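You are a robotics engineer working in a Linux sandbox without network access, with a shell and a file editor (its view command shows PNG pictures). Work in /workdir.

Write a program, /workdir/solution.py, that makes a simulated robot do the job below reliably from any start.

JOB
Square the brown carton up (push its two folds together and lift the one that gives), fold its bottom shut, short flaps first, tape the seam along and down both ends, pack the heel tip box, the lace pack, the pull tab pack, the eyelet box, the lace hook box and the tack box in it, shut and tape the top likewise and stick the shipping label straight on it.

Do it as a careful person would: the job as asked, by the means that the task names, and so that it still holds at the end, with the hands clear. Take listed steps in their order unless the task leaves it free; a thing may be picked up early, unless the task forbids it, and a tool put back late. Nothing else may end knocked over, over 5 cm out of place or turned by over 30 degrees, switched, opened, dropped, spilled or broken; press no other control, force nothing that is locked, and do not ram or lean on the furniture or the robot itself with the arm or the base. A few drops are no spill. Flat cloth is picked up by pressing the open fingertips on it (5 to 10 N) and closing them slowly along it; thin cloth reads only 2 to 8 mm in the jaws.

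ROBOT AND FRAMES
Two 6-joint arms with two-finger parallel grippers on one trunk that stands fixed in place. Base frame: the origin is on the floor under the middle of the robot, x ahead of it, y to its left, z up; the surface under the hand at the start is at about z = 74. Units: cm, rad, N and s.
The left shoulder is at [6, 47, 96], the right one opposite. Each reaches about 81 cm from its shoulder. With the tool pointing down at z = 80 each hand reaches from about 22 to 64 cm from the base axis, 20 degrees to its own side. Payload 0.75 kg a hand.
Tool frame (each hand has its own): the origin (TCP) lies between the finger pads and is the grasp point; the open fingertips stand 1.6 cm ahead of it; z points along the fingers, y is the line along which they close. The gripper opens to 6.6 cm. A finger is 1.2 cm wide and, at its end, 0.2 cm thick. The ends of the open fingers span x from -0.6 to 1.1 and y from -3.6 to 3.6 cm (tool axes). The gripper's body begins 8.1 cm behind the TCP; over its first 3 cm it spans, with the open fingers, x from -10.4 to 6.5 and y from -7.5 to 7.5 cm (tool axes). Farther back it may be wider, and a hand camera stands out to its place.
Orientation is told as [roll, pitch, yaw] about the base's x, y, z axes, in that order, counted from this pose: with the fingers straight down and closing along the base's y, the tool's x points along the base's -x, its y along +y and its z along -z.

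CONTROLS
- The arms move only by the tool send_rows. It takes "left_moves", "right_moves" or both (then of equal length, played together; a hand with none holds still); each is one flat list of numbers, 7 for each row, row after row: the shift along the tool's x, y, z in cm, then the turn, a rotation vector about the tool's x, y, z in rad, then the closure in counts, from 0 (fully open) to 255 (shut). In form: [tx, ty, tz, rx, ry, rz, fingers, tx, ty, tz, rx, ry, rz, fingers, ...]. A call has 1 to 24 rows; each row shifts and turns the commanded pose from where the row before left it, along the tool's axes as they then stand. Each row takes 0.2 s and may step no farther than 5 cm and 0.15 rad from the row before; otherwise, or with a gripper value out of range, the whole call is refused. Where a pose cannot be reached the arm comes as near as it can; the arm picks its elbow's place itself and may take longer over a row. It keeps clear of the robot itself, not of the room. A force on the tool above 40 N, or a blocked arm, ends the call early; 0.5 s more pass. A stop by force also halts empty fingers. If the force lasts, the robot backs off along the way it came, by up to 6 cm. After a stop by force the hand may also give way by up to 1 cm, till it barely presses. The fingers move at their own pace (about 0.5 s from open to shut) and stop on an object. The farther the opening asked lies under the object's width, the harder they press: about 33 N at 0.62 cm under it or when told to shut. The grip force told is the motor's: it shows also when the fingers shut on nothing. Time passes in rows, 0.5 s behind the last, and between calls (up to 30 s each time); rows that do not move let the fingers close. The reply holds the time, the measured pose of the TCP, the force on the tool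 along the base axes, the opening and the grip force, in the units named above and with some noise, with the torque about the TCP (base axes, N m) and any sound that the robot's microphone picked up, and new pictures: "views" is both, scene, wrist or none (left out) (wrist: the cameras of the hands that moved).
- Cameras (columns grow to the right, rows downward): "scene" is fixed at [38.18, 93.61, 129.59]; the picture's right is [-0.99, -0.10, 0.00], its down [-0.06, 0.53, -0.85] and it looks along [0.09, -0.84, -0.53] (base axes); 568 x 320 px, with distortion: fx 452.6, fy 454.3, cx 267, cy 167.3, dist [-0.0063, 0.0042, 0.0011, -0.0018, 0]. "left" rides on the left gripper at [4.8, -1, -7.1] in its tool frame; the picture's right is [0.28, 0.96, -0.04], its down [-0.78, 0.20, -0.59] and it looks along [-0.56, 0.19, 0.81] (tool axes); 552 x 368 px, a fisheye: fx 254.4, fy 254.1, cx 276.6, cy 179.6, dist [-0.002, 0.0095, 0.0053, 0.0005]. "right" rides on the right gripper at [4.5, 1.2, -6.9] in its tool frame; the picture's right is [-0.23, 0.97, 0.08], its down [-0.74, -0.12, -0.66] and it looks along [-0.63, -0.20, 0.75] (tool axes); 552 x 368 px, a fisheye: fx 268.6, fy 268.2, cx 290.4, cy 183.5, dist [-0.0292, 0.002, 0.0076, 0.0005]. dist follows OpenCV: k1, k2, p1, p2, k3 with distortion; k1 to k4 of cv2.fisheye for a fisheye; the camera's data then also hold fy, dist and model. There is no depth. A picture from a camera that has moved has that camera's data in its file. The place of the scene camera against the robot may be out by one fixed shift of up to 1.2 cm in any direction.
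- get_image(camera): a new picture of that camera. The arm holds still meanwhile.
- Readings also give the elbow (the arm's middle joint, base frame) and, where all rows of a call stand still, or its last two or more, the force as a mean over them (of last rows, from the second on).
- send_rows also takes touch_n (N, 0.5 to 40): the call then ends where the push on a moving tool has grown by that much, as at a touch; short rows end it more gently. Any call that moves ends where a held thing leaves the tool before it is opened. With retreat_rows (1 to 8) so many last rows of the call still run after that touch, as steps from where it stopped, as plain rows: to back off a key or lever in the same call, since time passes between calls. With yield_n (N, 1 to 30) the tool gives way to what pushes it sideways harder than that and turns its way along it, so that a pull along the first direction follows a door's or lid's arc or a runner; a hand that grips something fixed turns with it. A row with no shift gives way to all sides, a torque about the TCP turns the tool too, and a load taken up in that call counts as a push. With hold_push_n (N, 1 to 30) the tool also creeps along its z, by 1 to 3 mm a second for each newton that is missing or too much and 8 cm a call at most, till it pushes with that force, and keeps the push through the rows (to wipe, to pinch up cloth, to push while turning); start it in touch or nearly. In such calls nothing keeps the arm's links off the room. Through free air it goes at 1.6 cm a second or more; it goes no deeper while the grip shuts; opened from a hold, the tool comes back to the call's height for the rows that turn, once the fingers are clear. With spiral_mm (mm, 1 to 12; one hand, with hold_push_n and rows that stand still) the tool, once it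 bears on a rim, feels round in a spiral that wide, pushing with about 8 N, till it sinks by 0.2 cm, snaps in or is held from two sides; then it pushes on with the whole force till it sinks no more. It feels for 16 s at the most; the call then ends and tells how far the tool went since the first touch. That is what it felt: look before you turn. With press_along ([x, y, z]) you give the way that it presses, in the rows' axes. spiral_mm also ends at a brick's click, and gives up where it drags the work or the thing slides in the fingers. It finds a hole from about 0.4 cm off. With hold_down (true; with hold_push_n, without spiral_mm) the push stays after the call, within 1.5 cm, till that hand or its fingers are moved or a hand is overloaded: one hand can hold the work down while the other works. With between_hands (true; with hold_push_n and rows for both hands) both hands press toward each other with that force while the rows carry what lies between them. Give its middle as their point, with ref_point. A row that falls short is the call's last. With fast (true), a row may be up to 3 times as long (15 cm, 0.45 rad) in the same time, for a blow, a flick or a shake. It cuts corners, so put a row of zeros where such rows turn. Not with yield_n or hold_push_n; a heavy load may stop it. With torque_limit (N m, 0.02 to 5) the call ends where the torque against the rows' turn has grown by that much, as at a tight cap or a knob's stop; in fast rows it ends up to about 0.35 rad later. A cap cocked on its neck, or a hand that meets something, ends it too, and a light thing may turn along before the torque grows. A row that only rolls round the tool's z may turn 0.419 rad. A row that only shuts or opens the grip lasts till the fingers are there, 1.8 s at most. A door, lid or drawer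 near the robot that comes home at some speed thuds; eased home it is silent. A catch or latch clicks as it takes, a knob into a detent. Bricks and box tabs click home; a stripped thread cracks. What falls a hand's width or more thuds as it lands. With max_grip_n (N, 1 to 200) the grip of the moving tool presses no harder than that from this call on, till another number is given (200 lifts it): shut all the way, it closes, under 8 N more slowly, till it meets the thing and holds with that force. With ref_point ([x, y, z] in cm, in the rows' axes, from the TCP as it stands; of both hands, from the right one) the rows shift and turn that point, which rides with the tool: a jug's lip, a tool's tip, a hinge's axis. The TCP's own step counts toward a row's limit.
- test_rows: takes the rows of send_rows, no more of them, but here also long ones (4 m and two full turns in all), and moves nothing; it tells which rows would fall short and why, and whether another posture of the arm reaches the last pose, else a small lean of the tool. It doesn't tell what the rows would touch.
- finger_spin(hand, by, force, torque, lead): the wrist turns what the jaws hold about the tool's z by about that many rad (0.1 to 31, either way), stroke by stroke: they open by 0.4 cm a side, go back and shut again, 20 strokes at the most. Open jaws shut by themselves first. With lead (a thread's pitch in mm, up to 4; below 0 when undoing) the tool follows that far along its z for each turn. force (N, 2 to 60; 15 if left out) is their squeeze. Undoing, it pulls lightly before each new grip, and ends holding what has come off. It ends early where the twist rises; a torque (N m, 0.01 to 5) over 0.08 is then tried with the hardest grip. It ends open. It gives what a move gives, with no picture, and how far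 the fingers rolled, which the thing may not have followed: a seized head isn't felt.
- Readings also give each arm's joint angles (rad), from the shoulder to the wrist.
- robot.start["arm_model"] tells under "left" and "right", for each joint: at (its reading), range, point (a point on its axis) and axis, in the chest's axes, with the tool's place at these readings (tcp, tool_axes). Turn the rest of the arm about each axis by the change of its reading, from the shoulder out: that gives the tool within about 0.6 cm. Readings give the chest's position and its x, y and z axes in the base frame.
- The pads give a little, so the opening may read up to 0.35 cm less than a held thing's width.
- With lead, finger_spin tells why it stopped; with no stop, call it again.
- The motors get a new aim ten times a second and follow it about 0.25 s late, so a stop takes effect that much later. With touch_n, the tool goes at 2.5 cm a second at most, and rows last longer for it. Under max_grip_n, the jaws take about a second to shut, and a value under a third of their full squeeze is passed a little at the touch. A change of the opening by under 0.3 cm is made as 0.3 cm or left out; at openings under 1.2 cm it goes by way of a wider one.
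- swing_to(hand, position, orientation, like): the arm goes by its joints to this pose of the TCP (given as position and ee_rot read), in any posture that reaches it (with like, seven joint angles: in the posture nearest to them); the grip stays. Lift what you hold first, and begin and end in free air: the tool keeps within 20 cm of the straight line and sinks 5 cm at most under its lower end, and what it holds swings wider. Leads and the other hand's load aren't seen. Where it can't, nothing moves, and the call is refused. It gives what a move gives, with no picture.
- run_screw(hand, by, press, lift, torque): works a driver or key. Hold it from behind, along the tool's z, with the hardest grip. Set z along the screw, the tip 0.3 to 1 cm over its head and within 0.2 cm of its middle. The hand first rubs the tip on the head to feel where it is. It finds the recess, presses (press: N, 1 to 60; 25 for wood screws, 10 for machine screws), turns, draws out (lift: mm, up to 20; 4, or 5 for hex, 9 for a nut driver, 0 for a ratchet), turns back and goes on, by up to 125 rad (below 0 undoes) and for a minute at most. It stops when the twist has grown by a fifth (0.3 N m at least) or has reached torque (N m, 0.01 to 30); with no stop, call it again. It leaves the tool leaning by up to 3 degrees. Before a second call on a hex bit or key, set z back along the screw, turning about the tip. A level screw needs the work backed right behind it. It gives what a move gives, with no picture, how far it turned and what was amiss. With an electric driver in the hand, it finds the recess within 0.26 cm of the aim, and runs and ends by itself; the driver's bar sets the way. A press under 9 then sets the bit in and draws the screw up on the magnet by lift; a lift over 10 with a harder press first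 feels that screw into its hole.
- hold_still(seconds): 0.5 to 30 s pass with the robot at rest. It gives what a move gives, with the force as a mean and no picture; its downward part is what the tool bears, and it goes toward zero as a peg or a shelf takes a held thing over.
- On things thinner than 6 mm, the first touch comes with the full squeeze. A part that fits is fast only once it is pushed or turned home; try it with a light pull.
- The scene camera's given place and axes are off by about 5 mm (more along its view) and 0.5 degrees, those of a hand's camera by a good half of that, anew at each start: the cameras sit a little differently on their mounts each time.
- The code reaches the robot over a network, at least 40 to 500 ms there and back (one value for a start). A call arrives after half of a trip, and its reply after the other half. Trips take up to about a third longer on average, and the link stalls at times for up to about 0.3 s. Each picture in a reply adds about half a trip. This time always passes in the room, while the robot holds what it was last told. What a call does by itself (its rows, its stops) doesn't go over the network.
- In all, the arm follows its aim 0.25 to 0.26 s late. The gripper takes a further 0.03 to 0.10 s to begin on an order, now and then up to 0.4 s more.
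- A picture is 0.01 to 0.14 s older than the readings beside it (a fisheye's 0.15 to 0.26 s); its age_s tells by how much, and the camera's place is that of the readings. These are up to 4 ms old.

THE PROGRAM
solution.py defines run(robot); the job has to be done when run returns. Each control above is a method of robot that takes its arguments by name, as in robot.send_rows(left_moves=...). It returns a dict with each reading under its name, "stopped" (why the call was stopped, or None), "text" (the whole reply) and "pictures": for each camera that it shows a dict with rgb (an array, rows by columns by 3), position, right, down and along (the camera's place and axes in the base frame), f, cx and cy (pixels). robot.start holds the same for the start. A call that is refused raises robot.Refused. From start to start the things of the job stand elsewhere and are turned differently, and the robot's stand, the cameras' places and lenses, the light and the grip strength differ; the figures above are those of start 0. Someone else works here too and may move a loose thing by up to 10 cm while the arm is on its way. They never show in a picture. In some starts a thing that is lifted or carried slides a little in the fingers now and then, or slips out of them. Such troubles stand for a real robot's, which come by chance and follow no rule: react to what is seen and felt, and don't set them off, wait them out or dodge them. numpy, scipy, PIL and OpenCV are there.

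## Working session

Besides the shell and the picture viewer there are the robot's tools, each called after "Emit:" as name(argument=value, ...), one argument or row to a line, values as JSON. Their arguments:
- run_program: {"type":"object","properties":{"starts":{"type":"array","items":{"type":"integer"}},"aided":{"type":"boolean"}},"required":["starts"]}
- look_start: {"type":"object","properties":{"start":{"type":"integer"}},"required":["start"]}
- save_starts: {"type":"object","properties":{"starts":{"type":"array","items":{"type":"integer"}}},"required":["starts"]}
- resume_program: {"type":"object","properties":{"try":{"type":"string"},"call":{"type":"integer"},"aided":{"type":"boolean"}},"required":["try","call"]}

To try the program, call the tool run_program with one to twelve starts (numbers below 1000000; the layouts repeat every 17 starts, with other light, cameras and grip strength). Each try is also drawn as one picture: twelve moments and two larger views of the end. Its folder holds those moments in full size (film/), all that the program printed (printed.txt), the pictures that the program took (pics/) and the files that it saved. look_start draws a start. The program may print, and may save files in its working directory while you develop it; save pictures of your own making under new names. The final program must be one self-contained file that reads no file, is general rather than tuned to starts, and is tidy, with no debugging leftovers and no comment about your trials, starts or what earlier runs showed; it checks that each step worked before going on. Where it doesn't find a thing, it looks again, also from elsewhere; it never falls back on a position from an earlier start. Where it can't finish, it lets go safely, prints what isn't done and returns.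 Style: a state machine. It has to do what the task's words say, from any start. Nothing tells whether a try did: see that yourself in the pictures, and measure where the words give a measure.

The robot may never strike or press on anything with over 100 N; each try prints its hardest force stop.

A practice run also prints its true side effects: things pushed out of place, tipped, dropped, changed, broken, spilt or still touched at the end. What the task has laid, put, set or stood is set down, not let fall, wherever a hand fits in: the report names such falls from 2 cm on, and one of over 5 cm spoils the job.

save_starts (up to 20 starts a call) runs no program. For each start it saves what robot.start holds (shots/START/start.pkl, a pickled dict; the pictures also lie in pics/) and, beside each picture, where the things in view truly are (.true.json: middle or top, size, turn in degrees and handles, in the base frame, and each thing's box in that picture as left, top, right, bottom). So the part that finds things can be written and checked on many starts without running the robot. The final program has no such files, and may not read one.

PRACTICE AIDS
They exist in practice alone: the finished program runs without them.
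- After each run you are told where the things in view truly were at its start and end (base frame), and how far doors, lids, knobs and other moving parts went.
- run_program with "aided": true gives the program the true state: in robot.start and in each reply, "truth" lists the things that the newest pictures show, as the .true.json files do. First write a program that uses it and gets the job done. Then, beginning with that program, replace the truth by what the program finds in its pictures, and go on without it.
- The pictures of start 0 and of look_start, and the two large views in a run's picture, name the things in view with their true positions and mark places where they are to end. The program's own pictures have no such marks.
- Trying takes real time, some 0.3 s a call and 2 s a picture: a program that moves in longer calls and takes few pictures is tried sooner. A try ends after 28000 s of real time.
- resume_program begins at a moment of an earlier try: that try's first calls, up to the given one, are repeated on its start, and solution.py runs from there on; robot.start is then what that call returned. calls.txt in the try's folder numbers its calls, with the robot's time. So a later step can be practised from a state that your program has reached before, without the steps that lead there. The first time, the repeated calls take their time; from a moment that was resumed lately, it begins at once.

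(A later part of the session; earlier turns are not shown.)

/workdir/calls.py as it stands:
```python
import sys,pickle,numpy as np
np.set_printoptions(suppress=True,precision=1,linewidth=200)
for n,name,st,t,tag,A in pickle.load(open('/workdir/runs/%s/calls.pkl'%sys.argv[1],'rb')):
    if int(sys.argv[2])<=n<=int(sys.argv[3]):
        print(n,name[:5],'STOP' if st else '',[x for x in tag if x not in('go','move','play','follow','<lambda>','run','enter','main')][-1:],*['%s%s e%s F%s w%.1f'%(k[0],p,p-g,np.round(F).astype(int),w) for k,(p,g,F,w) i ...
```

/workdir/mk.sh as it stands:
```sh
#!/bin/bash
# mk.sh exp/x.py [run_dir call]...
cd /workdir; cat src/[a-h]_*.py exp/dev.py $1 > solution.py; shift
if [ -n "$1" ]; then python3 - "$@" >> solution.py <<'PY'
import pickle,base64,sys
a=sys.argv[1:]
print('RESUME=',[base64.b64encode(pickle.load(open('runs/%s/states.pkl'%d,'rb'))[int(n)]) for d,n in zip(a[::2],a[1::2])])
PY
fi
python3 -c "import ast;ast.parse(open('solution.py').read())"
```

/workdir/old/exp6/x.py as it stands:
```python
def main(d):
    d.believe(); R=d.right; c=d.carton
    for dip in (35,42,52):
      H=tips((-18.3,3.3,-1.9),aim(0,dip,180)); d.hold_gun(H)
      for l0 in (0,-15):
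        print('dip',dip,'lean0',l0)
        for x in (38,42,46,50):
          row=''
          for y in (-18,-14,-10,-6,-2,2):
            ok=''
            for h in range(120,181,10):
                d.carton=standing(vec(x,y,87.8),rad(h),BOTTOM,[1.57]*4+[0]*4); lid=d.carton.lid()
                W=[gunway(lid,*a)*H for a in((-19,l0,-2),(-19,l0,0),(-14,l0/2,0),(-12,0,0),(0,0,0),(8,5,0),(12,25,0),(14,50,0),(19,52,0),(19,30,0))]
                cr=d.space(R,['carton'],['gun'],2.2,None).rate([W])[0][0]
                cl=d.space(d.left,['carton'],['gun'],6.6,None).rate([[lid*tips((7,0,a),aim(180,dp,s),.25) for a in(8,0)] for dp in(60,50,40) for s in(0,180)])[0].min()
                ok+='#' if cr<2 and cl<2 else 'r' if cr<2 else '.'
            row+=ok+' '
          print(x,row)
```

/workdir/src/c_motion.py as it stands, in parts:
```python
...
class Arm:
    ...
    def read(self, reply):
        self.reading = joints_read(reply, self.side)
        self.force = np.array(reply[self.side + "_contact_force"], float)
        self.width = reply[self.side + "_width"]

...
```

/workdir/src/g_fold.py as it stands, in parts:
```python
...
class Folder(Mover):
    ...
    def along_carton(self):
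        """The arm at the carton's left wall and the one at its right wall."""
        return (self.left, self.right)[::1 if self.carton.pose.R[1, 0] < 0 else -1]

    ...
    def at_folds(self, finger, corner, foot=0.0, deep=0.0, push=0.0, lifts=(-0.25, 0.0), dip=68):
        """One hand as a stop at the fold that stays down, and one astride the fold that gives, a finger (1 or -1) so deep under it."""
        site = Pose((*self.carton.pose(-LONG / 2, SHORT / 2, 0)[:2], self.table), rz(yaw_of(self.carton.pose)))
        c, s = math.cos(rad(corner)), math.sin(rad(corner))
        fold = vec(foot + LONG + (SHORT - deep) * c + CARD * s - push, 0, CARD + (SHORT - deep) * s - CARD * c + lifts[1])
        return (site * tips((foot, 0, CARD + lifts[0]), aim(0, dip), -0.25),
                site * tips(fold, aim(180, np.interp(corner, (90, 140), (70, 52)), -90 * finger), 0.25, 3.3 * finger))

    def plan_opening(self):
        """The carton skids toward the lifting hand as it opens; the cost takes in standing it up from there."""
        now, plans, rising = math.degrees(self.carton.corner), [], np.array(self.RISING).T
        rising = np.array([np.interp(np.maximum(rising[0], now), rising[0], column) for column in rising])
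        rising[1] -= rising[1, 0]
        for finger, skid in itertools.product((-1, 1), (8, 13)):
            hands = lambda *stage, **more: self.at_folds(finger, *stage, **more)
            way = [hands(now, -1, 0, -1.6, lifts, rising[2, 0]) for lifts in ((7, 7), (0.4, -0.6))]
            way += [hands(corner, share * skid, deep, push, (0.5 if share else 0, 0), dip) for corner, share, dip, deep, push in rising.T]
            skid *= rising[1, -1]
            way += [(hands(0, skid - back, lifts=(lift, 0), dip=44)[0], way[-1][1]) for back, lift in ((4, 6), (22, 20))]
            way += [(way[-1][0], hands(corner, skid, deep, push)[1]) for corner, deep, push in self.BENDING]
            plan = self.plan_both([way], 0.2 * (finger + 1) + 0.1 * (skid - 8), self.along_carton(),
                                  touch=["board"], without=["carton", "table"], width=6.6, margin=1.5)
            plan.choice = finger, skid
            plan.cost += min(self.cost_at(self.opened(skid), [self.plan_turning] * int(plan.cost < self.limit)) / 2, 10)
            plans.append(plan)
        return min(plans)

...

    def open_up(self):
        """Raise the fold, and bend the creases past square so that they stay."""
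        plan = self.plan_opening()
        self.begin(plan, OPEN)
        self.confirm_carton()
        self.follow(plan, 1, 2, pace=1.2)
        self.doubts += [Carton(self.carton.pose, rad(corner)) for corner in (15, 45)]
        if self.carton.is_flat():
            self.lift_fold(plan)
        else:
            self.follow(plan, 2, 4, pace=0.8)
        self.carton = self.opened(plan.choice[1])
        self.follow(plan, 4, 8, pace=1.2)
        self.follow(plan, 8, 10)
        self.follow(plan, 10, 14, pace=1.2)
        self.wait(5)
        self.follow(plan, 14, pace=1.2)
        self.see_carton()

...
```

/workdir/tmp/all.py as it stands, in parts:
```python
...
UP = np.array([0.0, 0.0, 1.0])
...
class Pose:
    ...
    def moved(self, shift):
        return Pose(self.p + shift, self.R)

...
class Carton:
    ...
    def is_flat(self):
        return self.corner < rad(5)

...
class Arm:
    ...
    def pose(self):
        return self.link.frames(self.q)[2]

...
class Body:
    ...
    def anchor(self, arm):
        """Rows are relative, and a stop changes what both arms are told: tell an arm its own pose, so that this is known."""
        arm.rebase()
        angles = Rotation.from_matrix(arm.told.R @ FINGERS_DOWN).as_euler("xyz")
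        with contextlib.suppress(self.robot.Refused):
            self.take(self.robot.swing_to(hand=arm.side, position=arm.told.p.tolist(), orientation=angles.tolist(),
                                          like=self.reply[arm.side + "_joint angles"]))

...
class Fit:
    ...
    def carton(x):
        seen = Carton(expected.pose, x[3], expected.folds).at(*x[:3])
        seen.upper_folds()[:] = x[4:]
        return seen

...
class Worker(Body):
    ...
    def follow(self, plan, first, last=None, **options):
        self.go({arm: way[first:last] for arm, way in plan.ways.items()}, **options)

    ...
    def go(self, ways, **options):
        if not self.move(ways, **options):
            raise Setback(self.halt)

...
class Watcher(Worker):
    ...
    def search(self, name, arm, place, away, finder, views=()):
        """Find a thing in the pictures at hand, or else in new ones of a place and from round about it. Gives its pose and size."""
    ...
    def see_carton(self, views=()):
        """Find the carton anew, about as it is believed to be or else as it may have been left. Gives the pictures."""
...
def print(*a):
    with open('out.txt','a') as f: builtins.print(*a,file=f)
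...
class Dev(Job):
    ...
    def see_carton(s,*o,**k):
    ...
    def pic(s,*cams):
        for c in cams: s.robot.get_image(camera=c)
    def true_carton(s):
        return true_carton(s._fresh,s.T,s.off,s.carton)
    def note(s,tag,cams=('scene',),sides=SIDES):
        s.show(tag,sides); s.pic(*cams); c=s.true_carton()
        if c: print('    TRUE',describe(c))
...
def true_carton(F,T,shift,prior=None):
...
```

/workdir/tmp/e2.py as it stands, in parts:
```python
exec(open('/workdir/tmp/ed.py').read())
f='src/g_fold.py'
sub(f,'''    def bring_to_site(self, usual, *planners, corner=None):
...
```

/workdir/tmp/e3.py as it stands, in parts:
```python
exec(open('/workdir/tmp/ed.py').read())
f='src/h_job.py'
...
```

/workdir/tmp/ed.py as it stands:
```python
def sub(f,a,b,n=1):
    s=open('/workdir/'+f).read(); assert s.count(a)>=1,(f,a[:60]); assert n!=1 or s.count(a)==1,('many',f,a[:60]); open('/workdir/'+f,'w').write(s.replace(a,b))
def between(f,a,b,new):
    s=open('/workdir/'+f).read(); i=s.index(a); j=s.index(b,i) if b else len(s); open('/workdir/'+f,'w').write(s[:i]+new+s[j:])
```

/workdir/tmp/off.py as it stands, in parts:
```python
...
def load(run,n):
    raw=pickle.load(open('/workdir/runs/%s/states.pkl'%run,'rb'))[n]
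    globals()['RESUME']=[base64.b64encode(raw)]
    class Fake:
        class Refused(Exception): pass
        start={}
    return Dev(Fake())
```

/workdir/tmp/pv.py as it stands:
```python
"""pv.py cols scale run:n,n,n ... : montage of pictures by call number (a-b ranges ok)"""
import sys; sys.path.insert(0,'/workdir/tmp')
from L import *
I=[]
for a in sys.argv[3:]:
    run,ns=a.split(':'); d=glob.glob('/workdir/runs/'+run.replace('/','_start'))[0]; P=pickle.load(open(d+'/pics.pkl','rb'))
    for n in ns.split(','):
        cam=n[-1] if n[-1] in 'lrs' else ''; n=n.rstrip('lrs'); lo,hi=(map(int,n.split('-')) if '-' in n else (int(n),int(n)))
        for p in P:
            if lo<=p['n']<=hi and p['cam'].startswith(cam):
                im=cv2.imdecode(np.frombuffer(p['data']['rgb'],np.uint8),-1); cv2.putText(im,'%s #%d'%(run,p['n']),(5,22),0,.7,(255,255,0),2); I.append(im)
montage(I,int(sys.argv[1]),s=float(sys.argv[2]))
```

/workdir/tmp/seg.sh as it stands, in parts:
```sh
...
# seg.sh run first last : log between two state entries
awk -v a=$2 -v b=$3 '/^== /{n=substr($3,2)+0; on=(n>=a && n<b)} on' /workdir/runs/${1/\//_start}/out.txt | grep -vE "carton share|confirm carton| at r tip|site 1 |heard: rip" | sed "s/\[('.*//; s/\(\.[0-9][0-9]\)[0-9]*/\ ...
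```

```bash
cd /workdir && grep -n "^CARD\|CARD.* = " src/b_model.py | head -3; cat > tmp/ez.py <<'E'
import pickle,glob,re,numpy as np
R=[]
for d in sorted(glob.glob('runs/*_start*'))[::-1]:
    try: C=pickle.load(open(d+'/calls.pkl','rb'))
    except Exception: continue
    if int(d[5:8])<80: break
    for i,c in enumerate(C[1:-3],1):
        if 'lift_fold' in C[i-1][4] and 'lift_fold' not in c[4] and 'open_up' in c[4]:
            k=max('left','right',key=lambda k:c[5][k][0][2])
            m=re.search(r'given.*?seen .*?corner ([\d.]+)',open(d+'/out.txt').read(),re.S)
            R.append((round((c[5][k][0]-c[5][k][1])[2],1),m and m.group(1),d[5:].replace('_start','/')))
print(len(R)); print(sorted(R)[:25]); print(np.percentile([r[0] for r in R],[10,25,50,75,90,100]))
E
python3 tmp/ez.py | sed 's/np.float64//g'; grep -n "def move" -A62 src/c_motion.py
```

```text
73:CARD, LONG, SHORT, FLAP = 0.38, 24.0, 17.0, 8.6
59
[((-4.2), '88.6', '098/307'), ((-3.8), '82.3', '083/1'), ((-2.4), '85.6', '083/16'), ((-1.2), '82.7', '089/210'), ((0.1), '83.7', '098/315'), ((0.4), '81.2', '089/219'), ((1.1), '83.9', '089/213'), ((1.1), '85.1', '123/338'), ((1.2), '2.1', '107/322'), ((1.2), '2.9', '123/341'), ((1.2), '82.6', '084/125'), ((1.2), '84.7', '107/320'), ((1.2), '84.9', '089/205'), ((1.2), '85.2', '098/313'), ((1.2), '85.6', '084/126'), ((1.2), '85.7', '084/129'), ((1.3), '80.7', '084/123'), ((1.3), '82.2', '098/310'), ((1.3), '82.4', '098/311'), ((1.3), '82.9', '083/15'), ((1.3), '83.3', '089/218'), ((1.3), '83.4', '123/340'), ((1.3), '84.1', '107/324'), ((1.3), '84.2', '098/312'), ((1.3), '84.5', '083/14')]
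[0.96 1.2  1.4  1.4  1.5  1.8 ]
116:    def move(self, ways, pace=2.0, **options):
117-        """Play a list of stages for each arm: a pose, a posture or None (stay), alone or paired with a closure."""
118-        tracks = {arm: [(arm.goal_q, arm.drift, arm.grip, arm.told)] for arm in ways}
119-        for i in range(max(map(len, ways.values()))):
120-            stages = {}
121-            for arm, way in ways.items():
122-                q, _, grip, _ = tracks[arm][-1]
123-                stage = way[i] if i < len(way) else None
124-                target, grip = stage if isinstance(stage, tuple) else (stage, grip)
125-                stages[arm] = q, q if target is None else target, grip
126-            n = max(arm.leg_rows(q, target, pace) for arm, (q, target, _) in stages.items())
127-            for arm, (q0, target, grip) in stages.items():
128-                for q in arm.leg(q0, target, n):
129-                    before, drift = tracks[arm][-1][:2]
130-                    drift = np.clip(drift + (q - before) / 0.003, -1, 1)
131-                    tracks[arm].append((q, drift, grip, arm.order(q, drift)))
132-        return self.play(tracks, options, 2 * (pace <= 2 or any(arm.link.span(row[0]) > 54 for arm in ways for row in tracks[arm])))
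133-
134-    def play(self, tracks, options, again):
135-        """Send the tracks as rows. The joints' friction can trip the force limit, so after such a stop they may be taken up again."""
136-        rows = []
137-        for i in range(1, len(next(iter(tracks.values())))):
138-            steps = [track[i - 1][3].inv() * track[i][3] for track in tracks.values()]
139-            n = 1 + int(max(max(norm(s.p) / 4.9, norm(turn_of(s.R)) / 0.148) for s in steps))
140-            rows += [{arm: track[i][:3] + (track[i - 1][3].toward(track[i][3], (j + 1) / n),) for arm, track in tracks.items()}
141-                     for j in range(n)]
142-        size = math.ceil(len(rows) / math.ceil(len(rows) / 24))
143-        for first in range(0, len(rows), size):
144-            moves = {arm.side + "_moves": [] for arm in tracks}
145-            for row in rows[first:first + size]:
146-                for arm, state in row.items():
147-                    step = arm.told.inv() * state[3]
148-                    arm.goal_q, arm.drift, arm.grip, arm.told = state
149-                    moves[arm.side + "_moves"] += [float(v) for v in (*step.p, *turn_of(step.R), arm.grip)]
150-            self.take(self.robot.send_rows(**moves, **options))
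151-            text = self.reply["text"]
152-            self.heard += text + "\n"
153-            self.halt = self.reply["stopped"] or ("out of reach" in text and self.OUT_OF_REACH)
154-            if self.halt:
155-                row = re.search(r"stopped in row (\d+)", text)
156-                meant = {arm: (arm.goal_q, arm.drift, arm.grip, arm.told) for arm in self.arms.values()}
157-                for arm in meant:
158-                    arm.barred += [arm.q] * (arm.side + " hand out of reach" in text)
159-                    self.anchor(arm)
160-                if not (again and row and "force" in self.halt):
161-                    return False
162-                rest = [{**meant, **row} for row in rows[first + max(int(row[1]) - 2, 0):]]
163-                return self.play({arm: [(None, None, None, arm.told)] + [row[arm] for row in rest] for arm in meant}, options, again - 1)
164-        return True
165-
166-    def anchor(self, arm):
167-        """Rows are relative, and a stop changes what both arms are told: tell an arm its own pose, so that this is known."""
168-        arm.rebase()
169-        angles = Rotation.from_matrix(arm.told.R @ FINGERS_DOWN).as_euler("xyz")
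170-        with contextlib.suppress(self.robot.Refused):
171-            self.take(self.robot.swing_to(hand=arm.side, position=arm.told.p.tolist(), orientation=angles.tolist(),
172-                                          like=self.reply[arm.side + "_joint angles"]))
173-
174-    def settle(self, arm, within=0.15):
175-        """Correct what is left between the goal and the true pose, unless the hand is blocked. Tells whether it is free."""
176-        for _ in range(3):
177-            if within < norm(arm.goal.p - arm.pose.p) < 1.15:
178-                error = arm.goal_q - arm.q
```

```bash
cd /workdir && python3 - <<'E'
exec(open('tmp/ed.py').read())
s=open('src/g_fold.py').read()
if 'def bear_on_fold' not in s:
    sub('src/g_fold.py','''    def open_up(self):
''','''    def bear_on_fold(self, lifter):
        """The carton would skid away unless the fingertip bears on the raised wall's edge: feel for that edge, higher and higher."""
        pressing = lifter.goal
        for lift in np.arange(0.8, 2.5, 0.2):
            if (lifter.pose.p - pressing.p)[2] < 0.5:
                self.go({lifter: [pressing.moved(UP * lift), None, None, pressing]}, pace=0.8)
                print("   bear", lift, lifter.pose.p - pressing.p)

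    def open_up(self):
''')
    sub('src/g_fold.py','''        self.follow(plan, 4, 8, pace=1.2)
''','''        self.follow(plan, 4, 8, pace=1.2)
        self.bear_on_fold(self.along_carton()[1])
''')
E
cat > exp/rc.py <<'E'
def main(d):
    for a in d.arms.values(): a.read(d.reply); d.anchor(a)
    d.pic('scene','left','right'); d.carton=d.true_carton() or d.carton; d.doubts=[]; d.see_carton()
    d.setbacks=1
    d.open_up()
E
./mk.sh exp/rc.py 123_start332 60
```

```text
(no output)
```

Emit:
resume_program(
  try="122_start332",
  call=98,
  aided=true,
)

```text
start 332: the program ran to its end; ended at 293 s after 31 calls; force stops 0; side effects: none; picture: runs/125_start332/film.png
truly, at the start (base frame, cm): brown carton middle [48.7, 4.2, 75.1], turned -114.0 degrees; heel tip box middle [55.4, 37.1, 77.3], turned 87.0 degrees; brown carton inside top [44.6, 6.0, 83.8], turned -114.0 degrees; lace pack middle [63.2, 42.3, 76.7], turned 118.0 degrees; pull tab pack middle [62.8, 28.6, 76.6], turned 56.0 degrees; eyelet box middle [54.2, 25.3, 77.0], turned 92.0 degrees; lace hook box middle [48.9, 31.9, 77.0], turned 143.0 degrees; tack box middle [69.3, 35.2, 76.9], turned -46.0 degrees; shipping label middle [63.6, -45.3, 82.4], turned -127.0 degrees; brown carton back bottom flap middle [33.1, -7.4, 76.1], turned to 0.0 degrees (shut 90.0, open 0.0); brown carton back wall middle [41.6, -11.3, 76.1], turned to 178.0 degrees (shut 90.0, open 0.0); brown carton left bottom flap middle [41.9, 11.1, 75.8], turned to 0.0 degrees (shut 90.0, open 0.0); brown carton front bottom flap middle [40.1, 8.1, 75.1], turned to 0.0 degrees (shut 90.0, open 0.0); spares board middle [58.7, 32.9, 75.2], turned -52.0 degrees; brown carton back top flap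 middle [50.2, -15.2, 76.1], turned to 0.0 degrees (shut 90.0, open 0.0); brown carton left wall middle [50.1, 7.4, 75.8], turned to 2.0 degrees (shut 90.0, open 0.0)
truly, at the end (base frame, cm): brown carton middle [36.8, 12.1, 75.1], turned -75.0 degrees; heel tip box middle [55.4, 37.1, 77.3], turned 87.0 degrees; brown carton inside top [32.5, 11.0, 83.8], turned -75.0 degrees; lace pack middle [63.2, 42.3, 76.7], turned 118.0 degrees; pull tab pack middle [62.8, 28.6, 76.6], turned 56.0 degrees; eyelet box middle [54.2, 25.3, 77.0], turned 92.0 degrees; lace hook box middle [48.9, 31.9, 77.0], turned 143.0 degrees; tack box middle [69.3, 35.2, 76.9], turned -46.0 degrees; shipping label middle [63.6, -45.3, 82.4], turned -127.0 degrees; brown carton back bottom flap middle [31.0, -2.9, 86.3], turned to 0.1 degrees (shut 90.0, open 0.0); brown carton back wall middle [40.1, -0.5, 86.3], turned to 140.3 degrees (shut 90.0, open 0.0); brown carton left bottom flap middle [26.7, 15.2, 80.9], turned to -0.0 degrees (shut 90.0, open 0.0); brown carton back top flap middle [49.2, 1.8, 86.3], turned to 0.1 degrees (shut 90.0, open 0.0); brown carton left wall middle [35.4, 17.5, 80.9], turned to 39.7 degrees (shut 90.0, open 0.0); brown carton right bottom flap middle [32.8, -8.2, 80.6], turned to 0.4 degrees (shut 90.0, open 0.0); brown carton right wall middle [41.5, -5.9, 80.6], turned to 39.7 degrees (shut 90.0, open 0.0)
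truly, parts that move: brown carton back bottom flap turns from 90 (shut) to 0 (open) degrees: 0 at the start, 0 to 0.1 on the way, 0.1 at the end; brown carton back wall turns from 90 (shut) to 0 (open) degrees: 178 at the start, 83 to 178 on the way, 140.3 at the end; brown carton left bottom flap turns from 90 (shut) to 0 (open) degrees: 0 at the start, 0 to 0 on the way, -0 at the end; brown carton front bottom flap turns from 90 (shut) to 0 (open) degrees: 0 at the start, 0 to 0.9 on the way, 0.9 at the end; brown carton back top flap turns from 90 (shut) to 0 (open) degrees: 0 at the start, 0 to 0.1 on the way, 0.1 at the end; brown carton left wall turns from 90 (shut) to 0 (open) degrees: 2 at the start, 2 to 97 on the way, 39.7 at the end; brown carton right bottom flap turns from 90 (shut) to 0 (open) degrees: 0.4 at the start, 0.4 to 0.4 on the way, 0.4 at the end; brown carton left top flap turns from 90 (shut) to 0 (open) degrees: 0.1 at the start, 0.1 to 0.1 on the way, 0.1 at the end
```

```bash
cd /workdir && cat $(ls -d runs/* | tail -1)/out.txt | cut -c1-200
```

```text
   carton share 0.91
       seen  (41.4 -6.1 77.8) yaw -74.7 up 0.00 corner 17.1 [1 1 0 0]
   #69 begin open_up cost 2.4 choice (-1, np.float64(8.0) ['l', 'r']
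   bear 0.8 [ 0.14 -0.14  0.  ]
   bear 1.0 [ 0.1  -0.18  0.07]
   bear 1.2 [ 0.04 -0.27 -0.06]
   bear 1.4 [ 0.04 -0.33  0.13]
   bear 1.5999999999999999 [ 0.09 -0.3   0.04]
   bear 1.7999999999999998 [ 0.16 -0.13  0.06]
   bear 1.9999999999999998 [ 0.08 -0.12  0.06]
   bear 2.1999999999999997 [ 0.05 -0.16  0.09]
   bear 2.3999999999999995 [ 0.06 -0.15  0.05]
   carton share 0.90
       meant (41.7 -7.5 83.7) yaw -74.7 up 0.00 corner 80.0 [0 0 0 0]
       seen  (38.6 6.5 80.8) yaw -75.0 up 0.00 corner 40.5 [0 1 0 0]
END #91 t291 real65
```

```bash
cd /workdir && python3 - <<'E'
exec(open('tmp/ed.py').read())
s=open('src/g_fold.py').read()
if 'def bear_on_fold' in s:
    between('src/g_fold.py','    def bear_on_fold','    def open_up','')
    sub('src/g_fold.py','''        self.bear_on_fold(self.along_carton()[1])
''','')
    sub('src/g_fold.py','''a finger (1 or -1) so deep under it."""
''','''a finger (1 or -1) so deep under it.

        Only on a flat carton does that fingertip catch in the crease; else the other finger has to bear on the top, against skidding.
        """
        dips = (70, 70, 52) if self.carton.is_flat() else (70, 87, 87)
''')
    sub('src/g_fold.py','np.interp(corner, (90, 140), (70, 52))','np.interp(corner, (65, 90, 140), dips)')
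E
grep -n "def at_folds" -A12 src/g_fold.py; ./mk.sh exp/rc.py 123_start332 60
```

```text
134:    def at_folds(self, finger, corner, foot=0.0, deep=0.0, push=0.0, lifts=(-0.25, 0.0), dip=68):
135-        """One hand as a stop at the fold that stays down, and one astride the fold that gives, a finger (1 or -1) so deep under it.
136-
137-        Only on a flat carton does that fingertip catch in the crease; else the other finger has to bear on the top, against skidding.
138-        """
139-        dips = (70, 70, 52) if self.carton.is_flat() else (70, 87, 87)
140-        site = Pose((*self.carton.pose(-LONG / 2, SHORT / 2, 0)[:2], self.table), rz(yaw_of(self.carton.pose)))
141-        c, s = math.cos(rad(corner)), math.sin(rad(corner))
142-        fold = vec(foot + LONG + (SHORT - deep) * c + CARD * s - push, 0, CARD + (SHORT - deep) * s - CARD * c + lifts[1])
143-        return (site * tips((foot, 0, CARD + lifts[0]), aim(0, dip), -0.25),
144-                site * tips(fold, aim(180, np.interp(corner, (65, 90, 140), dips), -90 * finger), 0.25, 3.3 * finger))
145-
146-    def plan_opening(self):
```

Emit:
resume_program(
  try="122_start332",
  call=98,
  aided=true,
)

```text
start 332: the program ran to its end; ended at 277 s after 25 calls; force stops 1, the hardest at 40 N; side effects: none; picture: runs/126_start332/film.png
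truly, at the start (base frame, cm): brown carton middle [48.7, 4.2, 75.1], turned -114.0 degrees; heel tip box middle [55.4, 37.1, 77.3], turned 87.0 degrees; brown carton inside top [44.6, 6.0, 83.8], turned -114.0 degrees; lace pack middle [63.2, 42.3, 76.7], turned 118.0 degrees; pull tab pack middle [62.8, 28.6, 76.6], turned 56.0 degrees; eyelet box middle [54.2, 25.3, 77.0], turned 92.0 degrees; lace hook box middle [48.9, 31.9, 77.0], turned 143.0 degrees; tack box middle [69.3, 35.2, 76.9], turned -46.0 degrees; shipping label middle [63.6, -45.3, 82.4], turned -127.0 degrees; brown carton back bottom flap middle [33.1, -7.4, 76.1], turned to 0.0 degrees (shut 90.0, open 0.0); brown carton back wall middle [41.6, -11.3, 76.1], turned to 178.0 degrees (shut 90.0, open 0.0); brown carton left bottom flap middle [41.9, 11.1, 75.8], turned to 0.0 degrees (shut 90.0, open 0.0); brown carton front bottom flap middle [40.1, 8.1, 75.1], turned to 0.0 degrees (shut 90.0, open 0.0); spares board middle [58.7, 32.9, 75.2], turned -52.0 degrees; brown carton back top flap middle [50.2, -15.2, 76.1], turned to 0.0 degrees (shut 90.0, open 0.0); brown carton left wall middle [50.1, 7.4, 75.8], turned to 2.0 degrees (shut 90.0, open 0.0)
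truly, at the end (base frame, cm): brown carton middle [41.0, -6.0, 75.1], turned -75.0 degrees; heel tip box middle [55.4, 37.1, 77.3], turned 87.0 degrees; lace pack middle [63.2, 42.3, 76.7], turned 118.0 degrees; pull tab pack middle [62.8, 28.6, 76.6], turned 56.0 degrees; eyelet box middle [54.2, 25.3, 77.0], turned 92.0 degrees; lace hook box middle [48.9, 31.9, 77.0], turned 143.0 degrees; tack box middle [69.3, 35.2, 76.9], turned -46.0 degrees; shipping label middle [63.6, -45.3, 82.4], turned -127.0 degrees; brown carton back bottom flap middle [32.4, -10.3, 92.3], turned to 0.1 degrees (shut 90.0, open 0.0); brown carton back wall middle [41.5, -7.9, 92.3], turned to 96.6 degrees (shut 90.0, open 0.0); brown carton left bottom flap middle [29.4, 2.5, 83.7], turned to -0.0 degrees (shut 90.0, open 0.0); brown carton left wall middle [38.1, 4.8, 83.7], turned to 83.4 degrees (shut 90.0, open 0.0); brown carton right bottom flap middle [35.7, -21.0, 83.7], turned to 0.4 degrees (shut 90.0, open 0.0); brown carton back top flap middle [50.5, -5.4, 92.3], turned to 0.1 degrees (shut 90.0, open 0.0); brown carton left top flap middle [46.8, 7.2, 83.7], turned to 0.1 degrees (shut 90.0, open 0.0); brown carton right wall middle [44.4, -18.7, 83.7], turned to 83.4 degrees (shut 90.0, open 0.0)
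truly, parts that move: brown carton back bottom flap turns from 90 (shut) to 0 (open) degrees: 0 at the start, 0 to 0.1 on the way, 0.1 at the end; brown carton back wall turns from 90 (shut) to 0 (open) degrees: 178 at the start, 48.4 to 178 on the way, 96.6 at the end; brown carton left bottom flap turns from 90 (shut) to 0 (open) degrees: 0 at the start, 0 to 0 on the way, -0 at the end; brown carton front bottom flap turns from 90 (shut) to 0 (open) degrees: 0 at the start, 0 to 0.9 on the way, 0.8 at the end; brown carton back top flap turns from 90 (shut) to 0 (open) degrees: 0 at the start, 0 to 0.1 on the way, 0.1 at the end; brown carton left wall turns from 90 (shut) to 0 (open) degrees: 2 at the start, 2 to 86 on the way, 83.4 at the end; brown carton right bottom flap turns from 90 (shut) to 0 (open) degrees: 0.4 at the start, 0.4 to 0.4 on the way, 0.4 at the end; brown carton left top flap turns from 90 (shut) to 0 (open) degrees: 0.1 at the start, 0.1 to 0.1 on the way, 0.1 at the end
```

```bash
cd /workdir && cat $(ls -d runs/* | tail -1)/out.txt | cut -c1-200; python3 calls.py $(basename $(ls -d runs/* | tail -1)) 70 82 r | cut -c1-200
```

```text
   carton share 0.91
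       seen  (41.4 -6.1 77.8) yaw -74.7 up 0.00 corner 17.1 [1 1 0 0]
   #69 begin open_up cost 3.6 choice (-1, np.float64(8.0) ['l', 'r']
   TXT 74 stopped in row 12 (right hand): the force on the tool passed its limit at 40 N
   carton share 0.91
       seen  (41.3 -6.4 83.8) yaw -74.7 up 0.00 corner 83.8 [1 0 0 0]
END #85 t275 real48
70 send_  ['arrives'] r[ 46.2 -23.2  87.8] e[-0.1  0.  -0.3] F[-17  -6   0] w6.6
72 send_  ['open_up'] r[ 46.3 -23.3  80.4] e[ 0.  -0.1 -0.1] F[4 2 4] w6.6
73 send_  ['open_up'] r[ 45.1 -18.8  85.8] e[ 0.  -0.1 -0.1] F[ 3  1 -9] w6.6
74 send_ STOP ['open_up'] r[ 45.  -14.5  95.4] e[ 1.5 -1.6  4.2] F[15  9  7] w6.6
75 swing  ['open_up'] r[ 44.9 -14.5  95.3] e[ 1.5 -1.6  4.2] F[10  6  6] w6.6
76 swing  ['open_up'] r[ 45.  -14.5  95.3] e[ 0. -0.  0.] F[6 4 3] w6.6
77 send_  ['open_up'] r[ 44.3 -12.6  95.2] e[0.8 0.3 4. ] F[-15 -22  19] w6.7
78 send_  ['open_up'] r[ 44.1 -12.3  95.1] e[0.6 0.5 4. ] F[-10 -16  21] w6.7
79 send_  ['open_up'] r[40.6 -2.9 88.4] e[-0.1  0.1  0.4] F[-17 -21  -1] w6.6
80 hold_  ['<module>'] r[40.6 -2.8 88.3] e[-0.2  0.2  0.3] F[-17 -20  -1] w6.6
81 send_  ['open_up'] r[ 44.4 -16.4  96.6] e[-0.   0.1 -0. ] F[19 14  2] w6.6
82 send_  ['arrives'] r[ 31.2 -15.8 106.4] e[ 0.  -0.  -0.1] F[11 13  6] w6.6
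```

```bash
cd /workdir && cat > exp/rc2.py <<'E'
def main(d):
    for a in d.arms.values(): a.read(d.reply)
    d.note('now',cams=('scene','left','right'))
E
./mk.sh exp/rc2.py 123_start332 60; cat runs/126_start332/calls.txt | tail -28 | head -20; python3 calls.py 126_start332 73 78 l
```

```text
96 224.6 s get_image
97 225.3 s get_image
98 225.9 s get_image
99 227.2 s swing_to
100 228.4 s swing_to
101 228.8 s get_image
102 229.4 s get_image
103 230.0 s get_image
104 232.7 s send_rows
105 233.1 s get_image
106 233.8 s get_image
107 234.4 s get_image
108 239.5 s send_rows
109 239.9 s get_image
110 242.5 s send_rows
111 245.6 s send_rows
112 249.1 s send_rows
113 250.2 s swing_to
114 251.2 s swing_to
115 252.8 s send_rows
73 send_  ['open_up'] l[36.1 13.7 75.3] e[0.1 0.2 0.1] F[ 5 -4 -2] w6.6
74 send_ STOP ['open_up'] l[38.6  6.5 75.6] e[0.5 0.8 0. ] F[-3  6  2] w6.6
75 swing  ['open_up'] l[38.6  6.5 75.6] e[-0.  0. -0.] F[-1  0 -2] w6.6
76 swing  ['open_up'] l[38.6  6.5 75.6] e[-0.  0. -0.] F[-1  0 -2] w6.6
77 send_  ['open_up'] l[38.7  6.4 75.6] e[0.6 0.7 0. ] F[-2 12 15] w6.6
78 send_  ['open_up'] l[32.2 26.8 95. ] e[-0.1 -0.1 -0.1] F[11 -4 -3] w6.6
```

Emit:
resume_program(
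  try="126_start332",
  call=115,
  aided=true,
)

```text
start 332: the program ran to its end; ended at 255 s after 3 calls; force stops 1, the hardest at 40 N; side effects: order carton right is still touched; order carton back is still touched; order carton left is still touched; order carton does not stay where it was left; picture: runs/127_start332/film.png
truly, at the start (base frame, cm): brown carton middle [48.7, 4.2, 75.1], turned -114.0 degrees; heel tip box middle [55.4, 37.1, 77.3], turned 87.0 degrees; brown carton inside top [44.6, 6.0, 83.8], turned -114.0 degrees; lace pack middle [63.2, 42.3, 76.7], turned 118.0 degrees; pull tab pack middle [62.8, 28.6, 76.6], turned 56.0 degrees; eyelet box middle [54.2, 25.3, 77.0], turned 92.0 degrees; lace hook box middle [48.9, 31.9, 77.0], turned 143.0 degrees; tack box middle [69.3, 35.2, 76.9], turned -46.0 degrees; shipping label middle [63.6, -45.3, 82.4], turned -127.0 degrees; brown carton back bottom flap middle [33.1, -7.4, 76.1], turned to 0.0 degrees (shut 90.0, open 0.0); brown carton back wall middle [41.6, -11.3, 76.1], turned to 178.0 degrees (shut 90.0, open 0.0); brown carton left bottom flap middle [41.9, 11.1, 75.8], turned to 0.0 degrees (shut 90.0, open 0.0); brown carton front bottom flap middle [40.1, 8.1, 75.1], turned to 0.0 degrees (shut 90.0, open 0.0); spares board middle [58.7, 32.9, 75.2], turned -52.0 degrees; brown carton back top flap middle [50.2, -15.2, 76.1], turned to 0.0 degrees (shut 90.0, open 0.0); brown carton left wall middle [50.1, 7.4, 75.8], turned to 2.0 degrees (shut 90.0, open 0.0)
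truly, at the end (base frame, cm): brown carton middle [41.9, -6.0, 77.0], turned -74.0 degrees; heel tip box middle [55.4, 37.1, 77.3], turned 87.0 degrees; lace pack middle [63.2, 42.3, 76.7], turned 118.0 degrees; pull tab pack middle [62.8, 28.6, 76.6], turned 56.0 degrees; eyelet box middle [54.2, 25.3, 77.0], turned 92.0 degrees; lace hook box middle [48.9, 31.9, 77.0], turned 143.0 degrees; tack box middle [69.3, 35.2, 76.9], turned -46.0 degrees; shipping label middle [63.6, -45.3, 82.4], turned -127.0 degrees; brown carton left wall middle [38.4, 6.4, 83.7], turned to 86.7 degrees (shut 90.0, open 0.0); brown carton back wall middle [41.4, -4.3, 94.3], turned to 93.4 degrees (shut 90.0, open 0.0); brown carton right wall middle [44.9, -16.7, 87.6], turned to 86.6 degrees (shut 90.0, open 0.0); brown carton left top flap middle [47.1, 8.8, 83.7], turned to 0.1 degrees (shut 90.0, open 0.0); brown carton left bottom flap middle [29.8, 4.0, 83.7], turned to -0.0 degrees (shut 90.0, open 0.0); brown carton right top flap middle [53.6, -14.3, 87.6], turned to 0.2 degrees (shut 90.0, open 0.0); brown carton back top flap middle [50.5, -1.8, 94.3], turned to 0.1 degrees (shut 90.0, open 0.0); brown carton right bottom flap middle [36.3, -19.1, 87.6], turned to 0.4 degrees (shut 90.0, open 0.0)
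truly, parts that move: brown carton back bottom flap turns from 90 (shut) to 0 (open) degrees: 0 at the start, 0 to 0.1 on the way, 0.1 at the end; brown carton back wall turns from 90 (shut) to 0 (open) degrees: 178 at the start, 93.4 to 178 on the way, 93.4 at the end; brown carton left bottom flap turns from 90 (shut) to 0 (open) degrees: 0 at the start, 0 to 0 on the way, -0 at the end; brown carton front bottom flap turns from 90 (shut) to 0 (open) degrees: 0 at the start, 0 to 0.9 on the way, 0.9 at the end; brown carton back top flap turns from 90 (shut) to 0 (open) degrees: 0 at the start, 0 to 0.1 on the way, 0.1 at the end; brown carton left wall turns from 90 (shut) to 0 (open) degrees: 2 at the start, 2 to 86.7 on the way, 86.7 at the end; brown carton right bottom flap turns from 90 (shut) to 0 (open) degrees: 0.4 at the start, 0.4 to 0.4 on the way, 0.4 at the end; brown carton left top flap turns from 90 (shut) to 0 (open) degrees: 0.1 at the start, 0.1 to 0.1 on the way, 0.1 at the end
```

```bash
cd /workdir && cat runs/127_start332/out.txt | cut -c1-200; python3 tmp/pv.py 3 0.9 127/332:0-200
```

```text
   #60 now l tip[38.7  6.4 75.6] e[-11.62 -39.04 -17.52] F[-3. 12. 14.] w6.6
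   #60 now r tip[ 44.3 -12.6  95.2] e[22.72 -7.53 -0.91] F[-14. -22.  19.] w6.67
    TRUE (41.6 -4.7 85.7) yaw -74.4 up -0.00 corner 86.6 [0 0 0 0]
END #63 t253 real5
```

View /workdir/tmp/m.png

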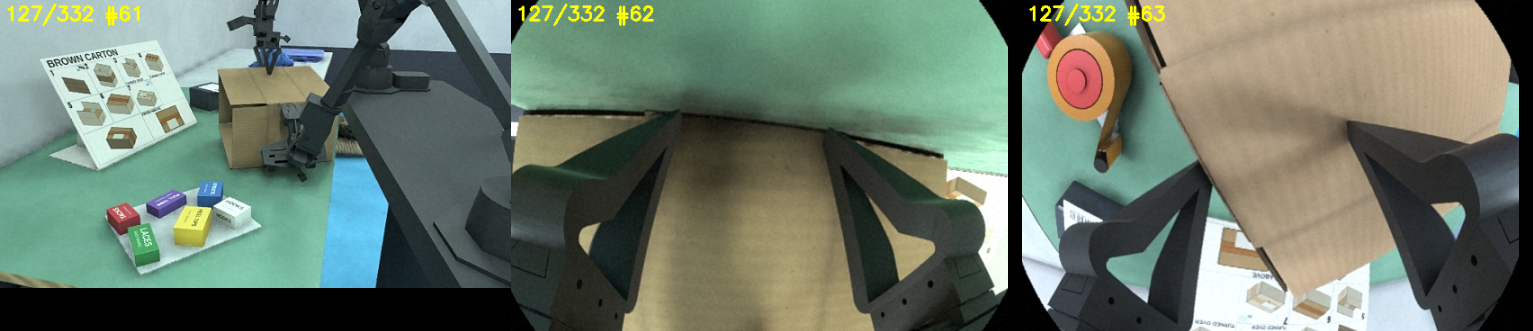

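```bash
cd /workdir && python3 - <<'E'
exec(open('tmp/ed.py').read())
s=open('src/g_fold.py').read()
if 'rising[4] =' not in s:
    sub('src/g_fold.py','''        rising[1] -= rising[1, 0]
''','''        rising[1] -= rising[1, 0]
        rising[4] = rising[4] if self.carton.is_flat() else 0.6
''')
    sub('src/g_fold.py','(70, 87, 87)','(70, 84, 87)')
E
./mk.sh exp/rc.py 123_start332 60
```

```text
(no output)
```

Emit:
resume_program(
  try="122_start332",
  call=98,
  aided=true,
)

```text
start 332: the program ran to its end; ended at 276 s after 25 calls; force stops 1, the hardest at 40 N; side effects: none; picture: runs/128_start332/film.png
truly, at the start (base frame, cm): brown carton middle [48.7, 4.2, 75.1], turned -114.0 degrees; heel tip box middle [55.4, 37.1, 77.3], turned 87.0 degrees; brown carton inside top [44.6, 6.0, 83.8], turned -114.0 degrees; lace pack middle [63.2, 42.3, 76.7], turned 118.0 degrees; pull tab pack middle [62.8, 28.6, 76.6], turned 56.0 degrees; eyelet box middle [54.2, 25.3, 77.0], turned 92.0 degrees; lace hook box middle [48.9, 31.9, 77.0], turned 143.0 degrees; tack box middle [69.3, 35.2, 76.9], turned -46.0 degrees; shipping label middle [63.6, -45.3, 82.4], turned -127.0 degrees; brown carton back bottom flap middle [33.1, -7.4, 76.1], turned to 0.0 degrees (shut 90.0, open 0.0); brown carton back wall middle [41.6, -11.3, 76.1], turned to 178.0 degrees (shut 90.0, open 0.0); brown carton left bottom flap middle [41.9, 11.1, 75.8], turned to 0.0 degrees (shut 90.0, open 0.0); brown carton front bottom flap middle [40.1, 8.1, 75.1], turned to 0.0 degrees (shut 90.0, open 0.0); spares board middle [58.7, 32.9, 75.2], turned -52.0 degrees; brown carton back top flap middle [50.2, -15.2, 76.1], turned to 0.0 degrees (shut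 90.0, open 0.0); brown carton left wall middle [50.1, 7.4, 75.8], turned to 2.0 degrees (shut 90.0, open 0.0)
truly, at the end (base frame, cm): brown carton middle [41.0, -6.0, 75.1], turned -75.0 degrees; heel tip box middle [55.4, 37.1, 77.3], turned 87.0 degrees; lace pack middle [63.2, 42.3, 76.7], turned 118.0 degrees; pull tab pack middle [62.8, 28.6, 76.6], turned 56.0 degrees; eyelet box middle [54.2, 25.3, 77.0], turned 92.0 degrees; lace hook box middle [48.9, 31.9, 77.0], turned 143.0 degrees; tack box middle [69.3, 35.2, 76.9], turned -46.0 degrees; shipping label middle [63.6, -45.3, 82.4], turned -127.0 degrees; brown carton back bottom flap middle [32.3, -9.5, 92.4], turned to 0.1 degrees (shut 90.0, open 0.0); brown carton back wall middle [41.3, -7.1, 92.4], turned to 94.2 degrees (shut 90.0, open 0.0); brown carton left bottom flap middle [29.4, 3.0, 83.8], turned to -0.0 degrees (shut 90.0, open 0.0); brown carton left wall middle [38.1, 5.2, 83.8], turned to 85.8 degrees (shut 90.0, open 0.0); brown carton right bottom flap middle [35.6, -20.6, 83.7], turned to 0.4 degrees (shut 90.0, open 0.0); brown carton back top flap middle [50.4, -4.8, 92.4], turned to 0.1 degrees (shut 90.0, open 0.0); brown carton right wall middle [44.3, -18.3, 83.7], turned to 85.8 degrees (shut 90.0, open 0.0); brown carton left top flap middle [46.8, 7.5, 83.8], turned to 0.1 degrees (shut 90.0, open 0.0)
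truly, parts that move: brown carton back bottom flap turns from 90 (shut) to 0 (open) degrees: 0 at the start, 0 to 0.1 on the way, 0.1 at the end; brown carton back wall turns from 90 (shut) to 0 (open) degrees: 178 at the start, 47.1 to 178 on the way, 94.2 at the end; brown carton left bottom flap turns from 90 (shut) to 0 (open) degrees: 0 at the start, 0 to 0 on the way, -0 at the end; brown carton front bottom flap turns from 90 (shut) to 0 (open) degrees: 0 at the start, 0 to 1.3 on the way, 1.2 at the end; brown carton back top flap turns from 90 (shut) to 0 (open) degrees: 0 at the start, 0 to 0.1 on the way, 0.1 at the end; brown carton left wall turns from 90 (shut) to 0 (open) degrees: 2 at the start, 2 to 97.1 on the way, 85.8 at the end; brown carton right bottom flap turns from 90 (shut) to 0 (open) degrees: 0.4 at the start, 0.4 to 0.4 on the way, 0.4 at the end; brown carton left top flap turns from 90 (shut) to 0 (open) degrees: 0.1 at the start, 0.1 to 0.1 on the way, 0.1 at the end
```

Emit:
resume_program(
  try="122_start332",
  call=122,
  aided=true,
)

```text
start 332: the program ran to its end; ended at 327 s after 22 calls; force stops 1, the hardest at 40 N; side effects: none; picture: runs/129_start332/film.png
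truly, at the start (base frame, cm): brown carton middle [48.7, 4.2, 75.1], turned -114.0 degrees; heel tip box middle [55.4, 37.1, 77.3], turned 87.0 degrees; brown carton inside top [44.6, 6.0, 83.8], turned -114.0 degrees; lace pack middle [63.2, 42.3, 76.7], turned 118.0 degrees; pull tab pack middle [62.8, 28.6, 76.6], turned 56.0 degrees; eyelet box middle [54.2, 25.3, 77.0], turned 92.0 degrees; lace hook box middle [48.9, 31.9, 77.0], turned 143.0 degrees; tack box middle [69.3, 35.2, 76.9], turned -46.0 degrees; shipping label middle [63.6, -45.3, 82.4], turned -127.0 degrees; brown carton back bottom flap middle [33.1, -7.4, 76.1], turned to 0.0 degrees (shut 90.0, open 0.0); brown carton back wall middle [41.6, -11.3, 76.1], turned to 178.0 degrees (shut 90.0, open 0.0); brown carton left bottom flap middle [41.9, 11.1, 75.8], turned to 0.0 degrees (shut 90.0, open 0.0); brown carton front bottom flap middle [40.1, 8.1, 75.1], turned to 0.0 degrees (shut 90.0, open 0.0); spares board middle [58.7, 32.9, 75.2], turned -52.0 degrees; brown carton back top flap middle [50.2, -15.2, 76.1], turned to 0.0 degrees (shut 90.0, open 0.0); brown carton left wall middle [50.1, 7.4, 75.8], turned to 2.0 degrees (shut 90.0, open 0.0)
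truly, at the end (base frame, cm): brown carton middle [42.0, -8.6, 75.1], turned -75.0 degrees; heel tip box middle [55.4, 37.1, 77.3], turned 87.0 degrees; lace pack middle [63.2, 42.3, 76.7], turned 118.0 degrees; pull tab pack middle [62.8, 28.6, 76.6], turned 56.0 degrees; eyelet box middle [54.2, 25.3, 77.0], turned 92.0 degrees; lace hook box middle [48.9, 31.9, 77.0], turned 143.0 degrees; tack box middle [69.3, 35.2, 76.9], turned -46.0 degrees; shipping label middle [63.6, -45.3, 82.4], turned -127.0 degrees; brown carton back bottom flap middle [33.1, -11.7, 92.4], turned to 0.1 degrees (shut 90.0, open 0.0); brown carton back wall middle [42.1, -9.3, 92.4], turned to 92.5 degrees (shut 90.0, open 0.0); brown carton left bottom flap middle [30.3, 0.5, 83.8], turned to -0.0 degrees (shut 90.0, open 0.0); brown carton left wall middle [39.0, 2.8, 83.8], turned to 87.5 degrees (shut 90.0, open 0.0); brown carton right bottom flap middle [36.4, -23.0, 83.7], turned to 0.4 degrees (shut 90.0, open 0.0); brown carton back top flap middle [51.2, -6.9, 92.4], turned to 0.1 degrees (shut 90.0, open 0.0); brown carton right wall middle [45.2, -20.8, 83.8], turned to 87.5 degrees (shut 90.0, open 0.0); brown carton left top flap middle [47.7, 5.1, 83.8], turned to 0.1 degrees (shut 90.0, open 0.0)
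truly, parts that move: brown carton back bottom flap turns from 90 (shut) to 0 (open) degrees: 0 at the start, 0 to 0.1 on the way, 0.1 at the end; brown carton back wall turns from 90 (shut) to 0 (open) degrees: 178 at the start, 46.5 to 178 on the way, 92.5 at the end; brown carton left bottom flap turns from 90 (shut) to 0 (open) degrees: 0 at the start, 0 to 0 on the way, -0 at the end; brown carton front bottom flap turns from 90 (shut) to 0 (open) degrees: 0 at the start, 0 to 0.9 on the way, 0.7 at the end; brown carton back top flap turns from 90 (shut) to 0 (open) degrees: 0 at the start, 0 to 0.1 on the way, 0.1 at the end; brown carton left wall turns from 90 (shut) to 0 (open) degrees: 2 at the start, 2 to 97.6 on the way, 87.5 at the end; brown carton right bottom flap turns from 90 (shut) to 0 (open) degrees: 0.4 at the start, 0.4 to 0.4 on the way, 0.4 at the end; brown carton left top flap turns from 90 (shut) to 0 (open) degrees: 0.1 at the start, 0.1 to 0.1 on the way, 0.1 at the end
```

```bash
cd /workdir && for r in 128 129; do cat runs/${r}_start332/out.txt | cut -c1-200; python3 calls.py ${r}_start332 72 80 r | cut -c1-200; done
```

```text
   carton share 0.91
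       seen  (41.4 -6.1 77.8) yaw -74.7 up 0.00 corner 17.2 [1 1 0 0]
   #69 begin open_up cost 3.5 choice (-1, np.float64(8.0) ['l', 'r']
   TXT 74 stopped in row 9 (left hand): the force on the tool passed its limit at 40 N
   carton share 0.92
       seen  (41.3 -6.0 83.8) yaw -74.9 up 0.00 corner 86.2 [1 0 0 0]
END #85 t274 real47
72 send_  ['open_up'] r[ 46.4 -23.3  80.5] e[ 0.1 -0.2 -0. ] F[4 2 5] w6.6
73 send_  ['open_up'] r[ 45.5 -20.1  85.8] e[ 0.1 -0.2 -0.1] F[ 0 -2 -9] w6.6
74 send_ STOP ['open_up'] r[ 45.2 -18.7  91.4] e[ 1.7 -5.7  0.1] F[14  5  2] w6.6
75 swing  ['open_up'] r[ 45.3 -18.8  91.4] e[ 1.7 -5.7  0.1] F[11  5  1] w6.6
76 swing  ['open_up'] r[ 45.4 -18.9  91.4] e[ 0.1 -0.1  0. ] F[4 2 0] w6.6
77 send_  ['open_up'] r[ 43.7 -13.   92.3] e[0.2 0.1 0.9] F[-13 -13   4] w6.6
78 send_  ['open_up'] r[ 43.6 -12.9  92.3] e[0.1 0.2 0.9] F[-13 -12   4] w6.6
79 send_  ['open_up'] r[40.7 -3.2 88.1] e[-0.1 -0.2  0.1] F[-16 -22  -1] w6.6
80 hold_  ['<module>'] r[40.7 -3.2 88.1] e[-0.1 -0.2  0.1] F[-16 -22  -2] w6.6
   carton share 0.93
       seen  (40.6 -3.1 79.4) yaw -75.2 up 0.00 corner 28.8 [ 1  1 -1 -1]
   #69 begin open_up cost 4.8 choice (-1, np.float64(13.0 ['l', 'r']
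   carton share 0.90
       meant (42.4 -9.9 83.7) yaw -75.2 up 0.00 corner 80.0 [0 0 0 0]
       seen  (42.2 -8.5 83.8) yaw -74.8 up 0.00 corner 87.6 [1 0 0 0]
END #82 t324 real41
72 send_  ['open_up'] r[ 45.2 -19.7  83.7] e[-0.  -0.1 -0. ] F[4 1 5] w6.6
73 send_  ['open_up'] r[ 44.5 -17.8  85.7] e[-0.1 -0.2 -0.1] F[ -1  -2 -10] w6.6
74 send_  ['open_up'] r[ 44.2 -15.3  92.2] e[0.1 0.2 0.9] F[-14 -12   4] w6.6
75 send_  ['open_up'] r[ 44.2 -15.3  92.3] e[0.1 0.3 0.9] F[-13 -10   5] w6.6
76 send_  ['open_up'] r[41.6 -5.6 88. ] e[ 0.1 -0.2 -0. ] F[-17 -20  -2] w6.6
77 hold_  ['<module>'] r[41.5 -5.5 87.9] e[ 0.1 -0.1 -0.1] F[-17 -20  -2] w6.6
78 send_  ['open_up'] r[ 44.9 -19.   96.5] e[-0.1  0.  -0.2] F[ 9  8 -3] w6.6
79 send_  ['arrives'] r[ 32.1 -18.2 106.4] e[ 0.2 -0.  -0.1] F[12 10  7] w6.6
```

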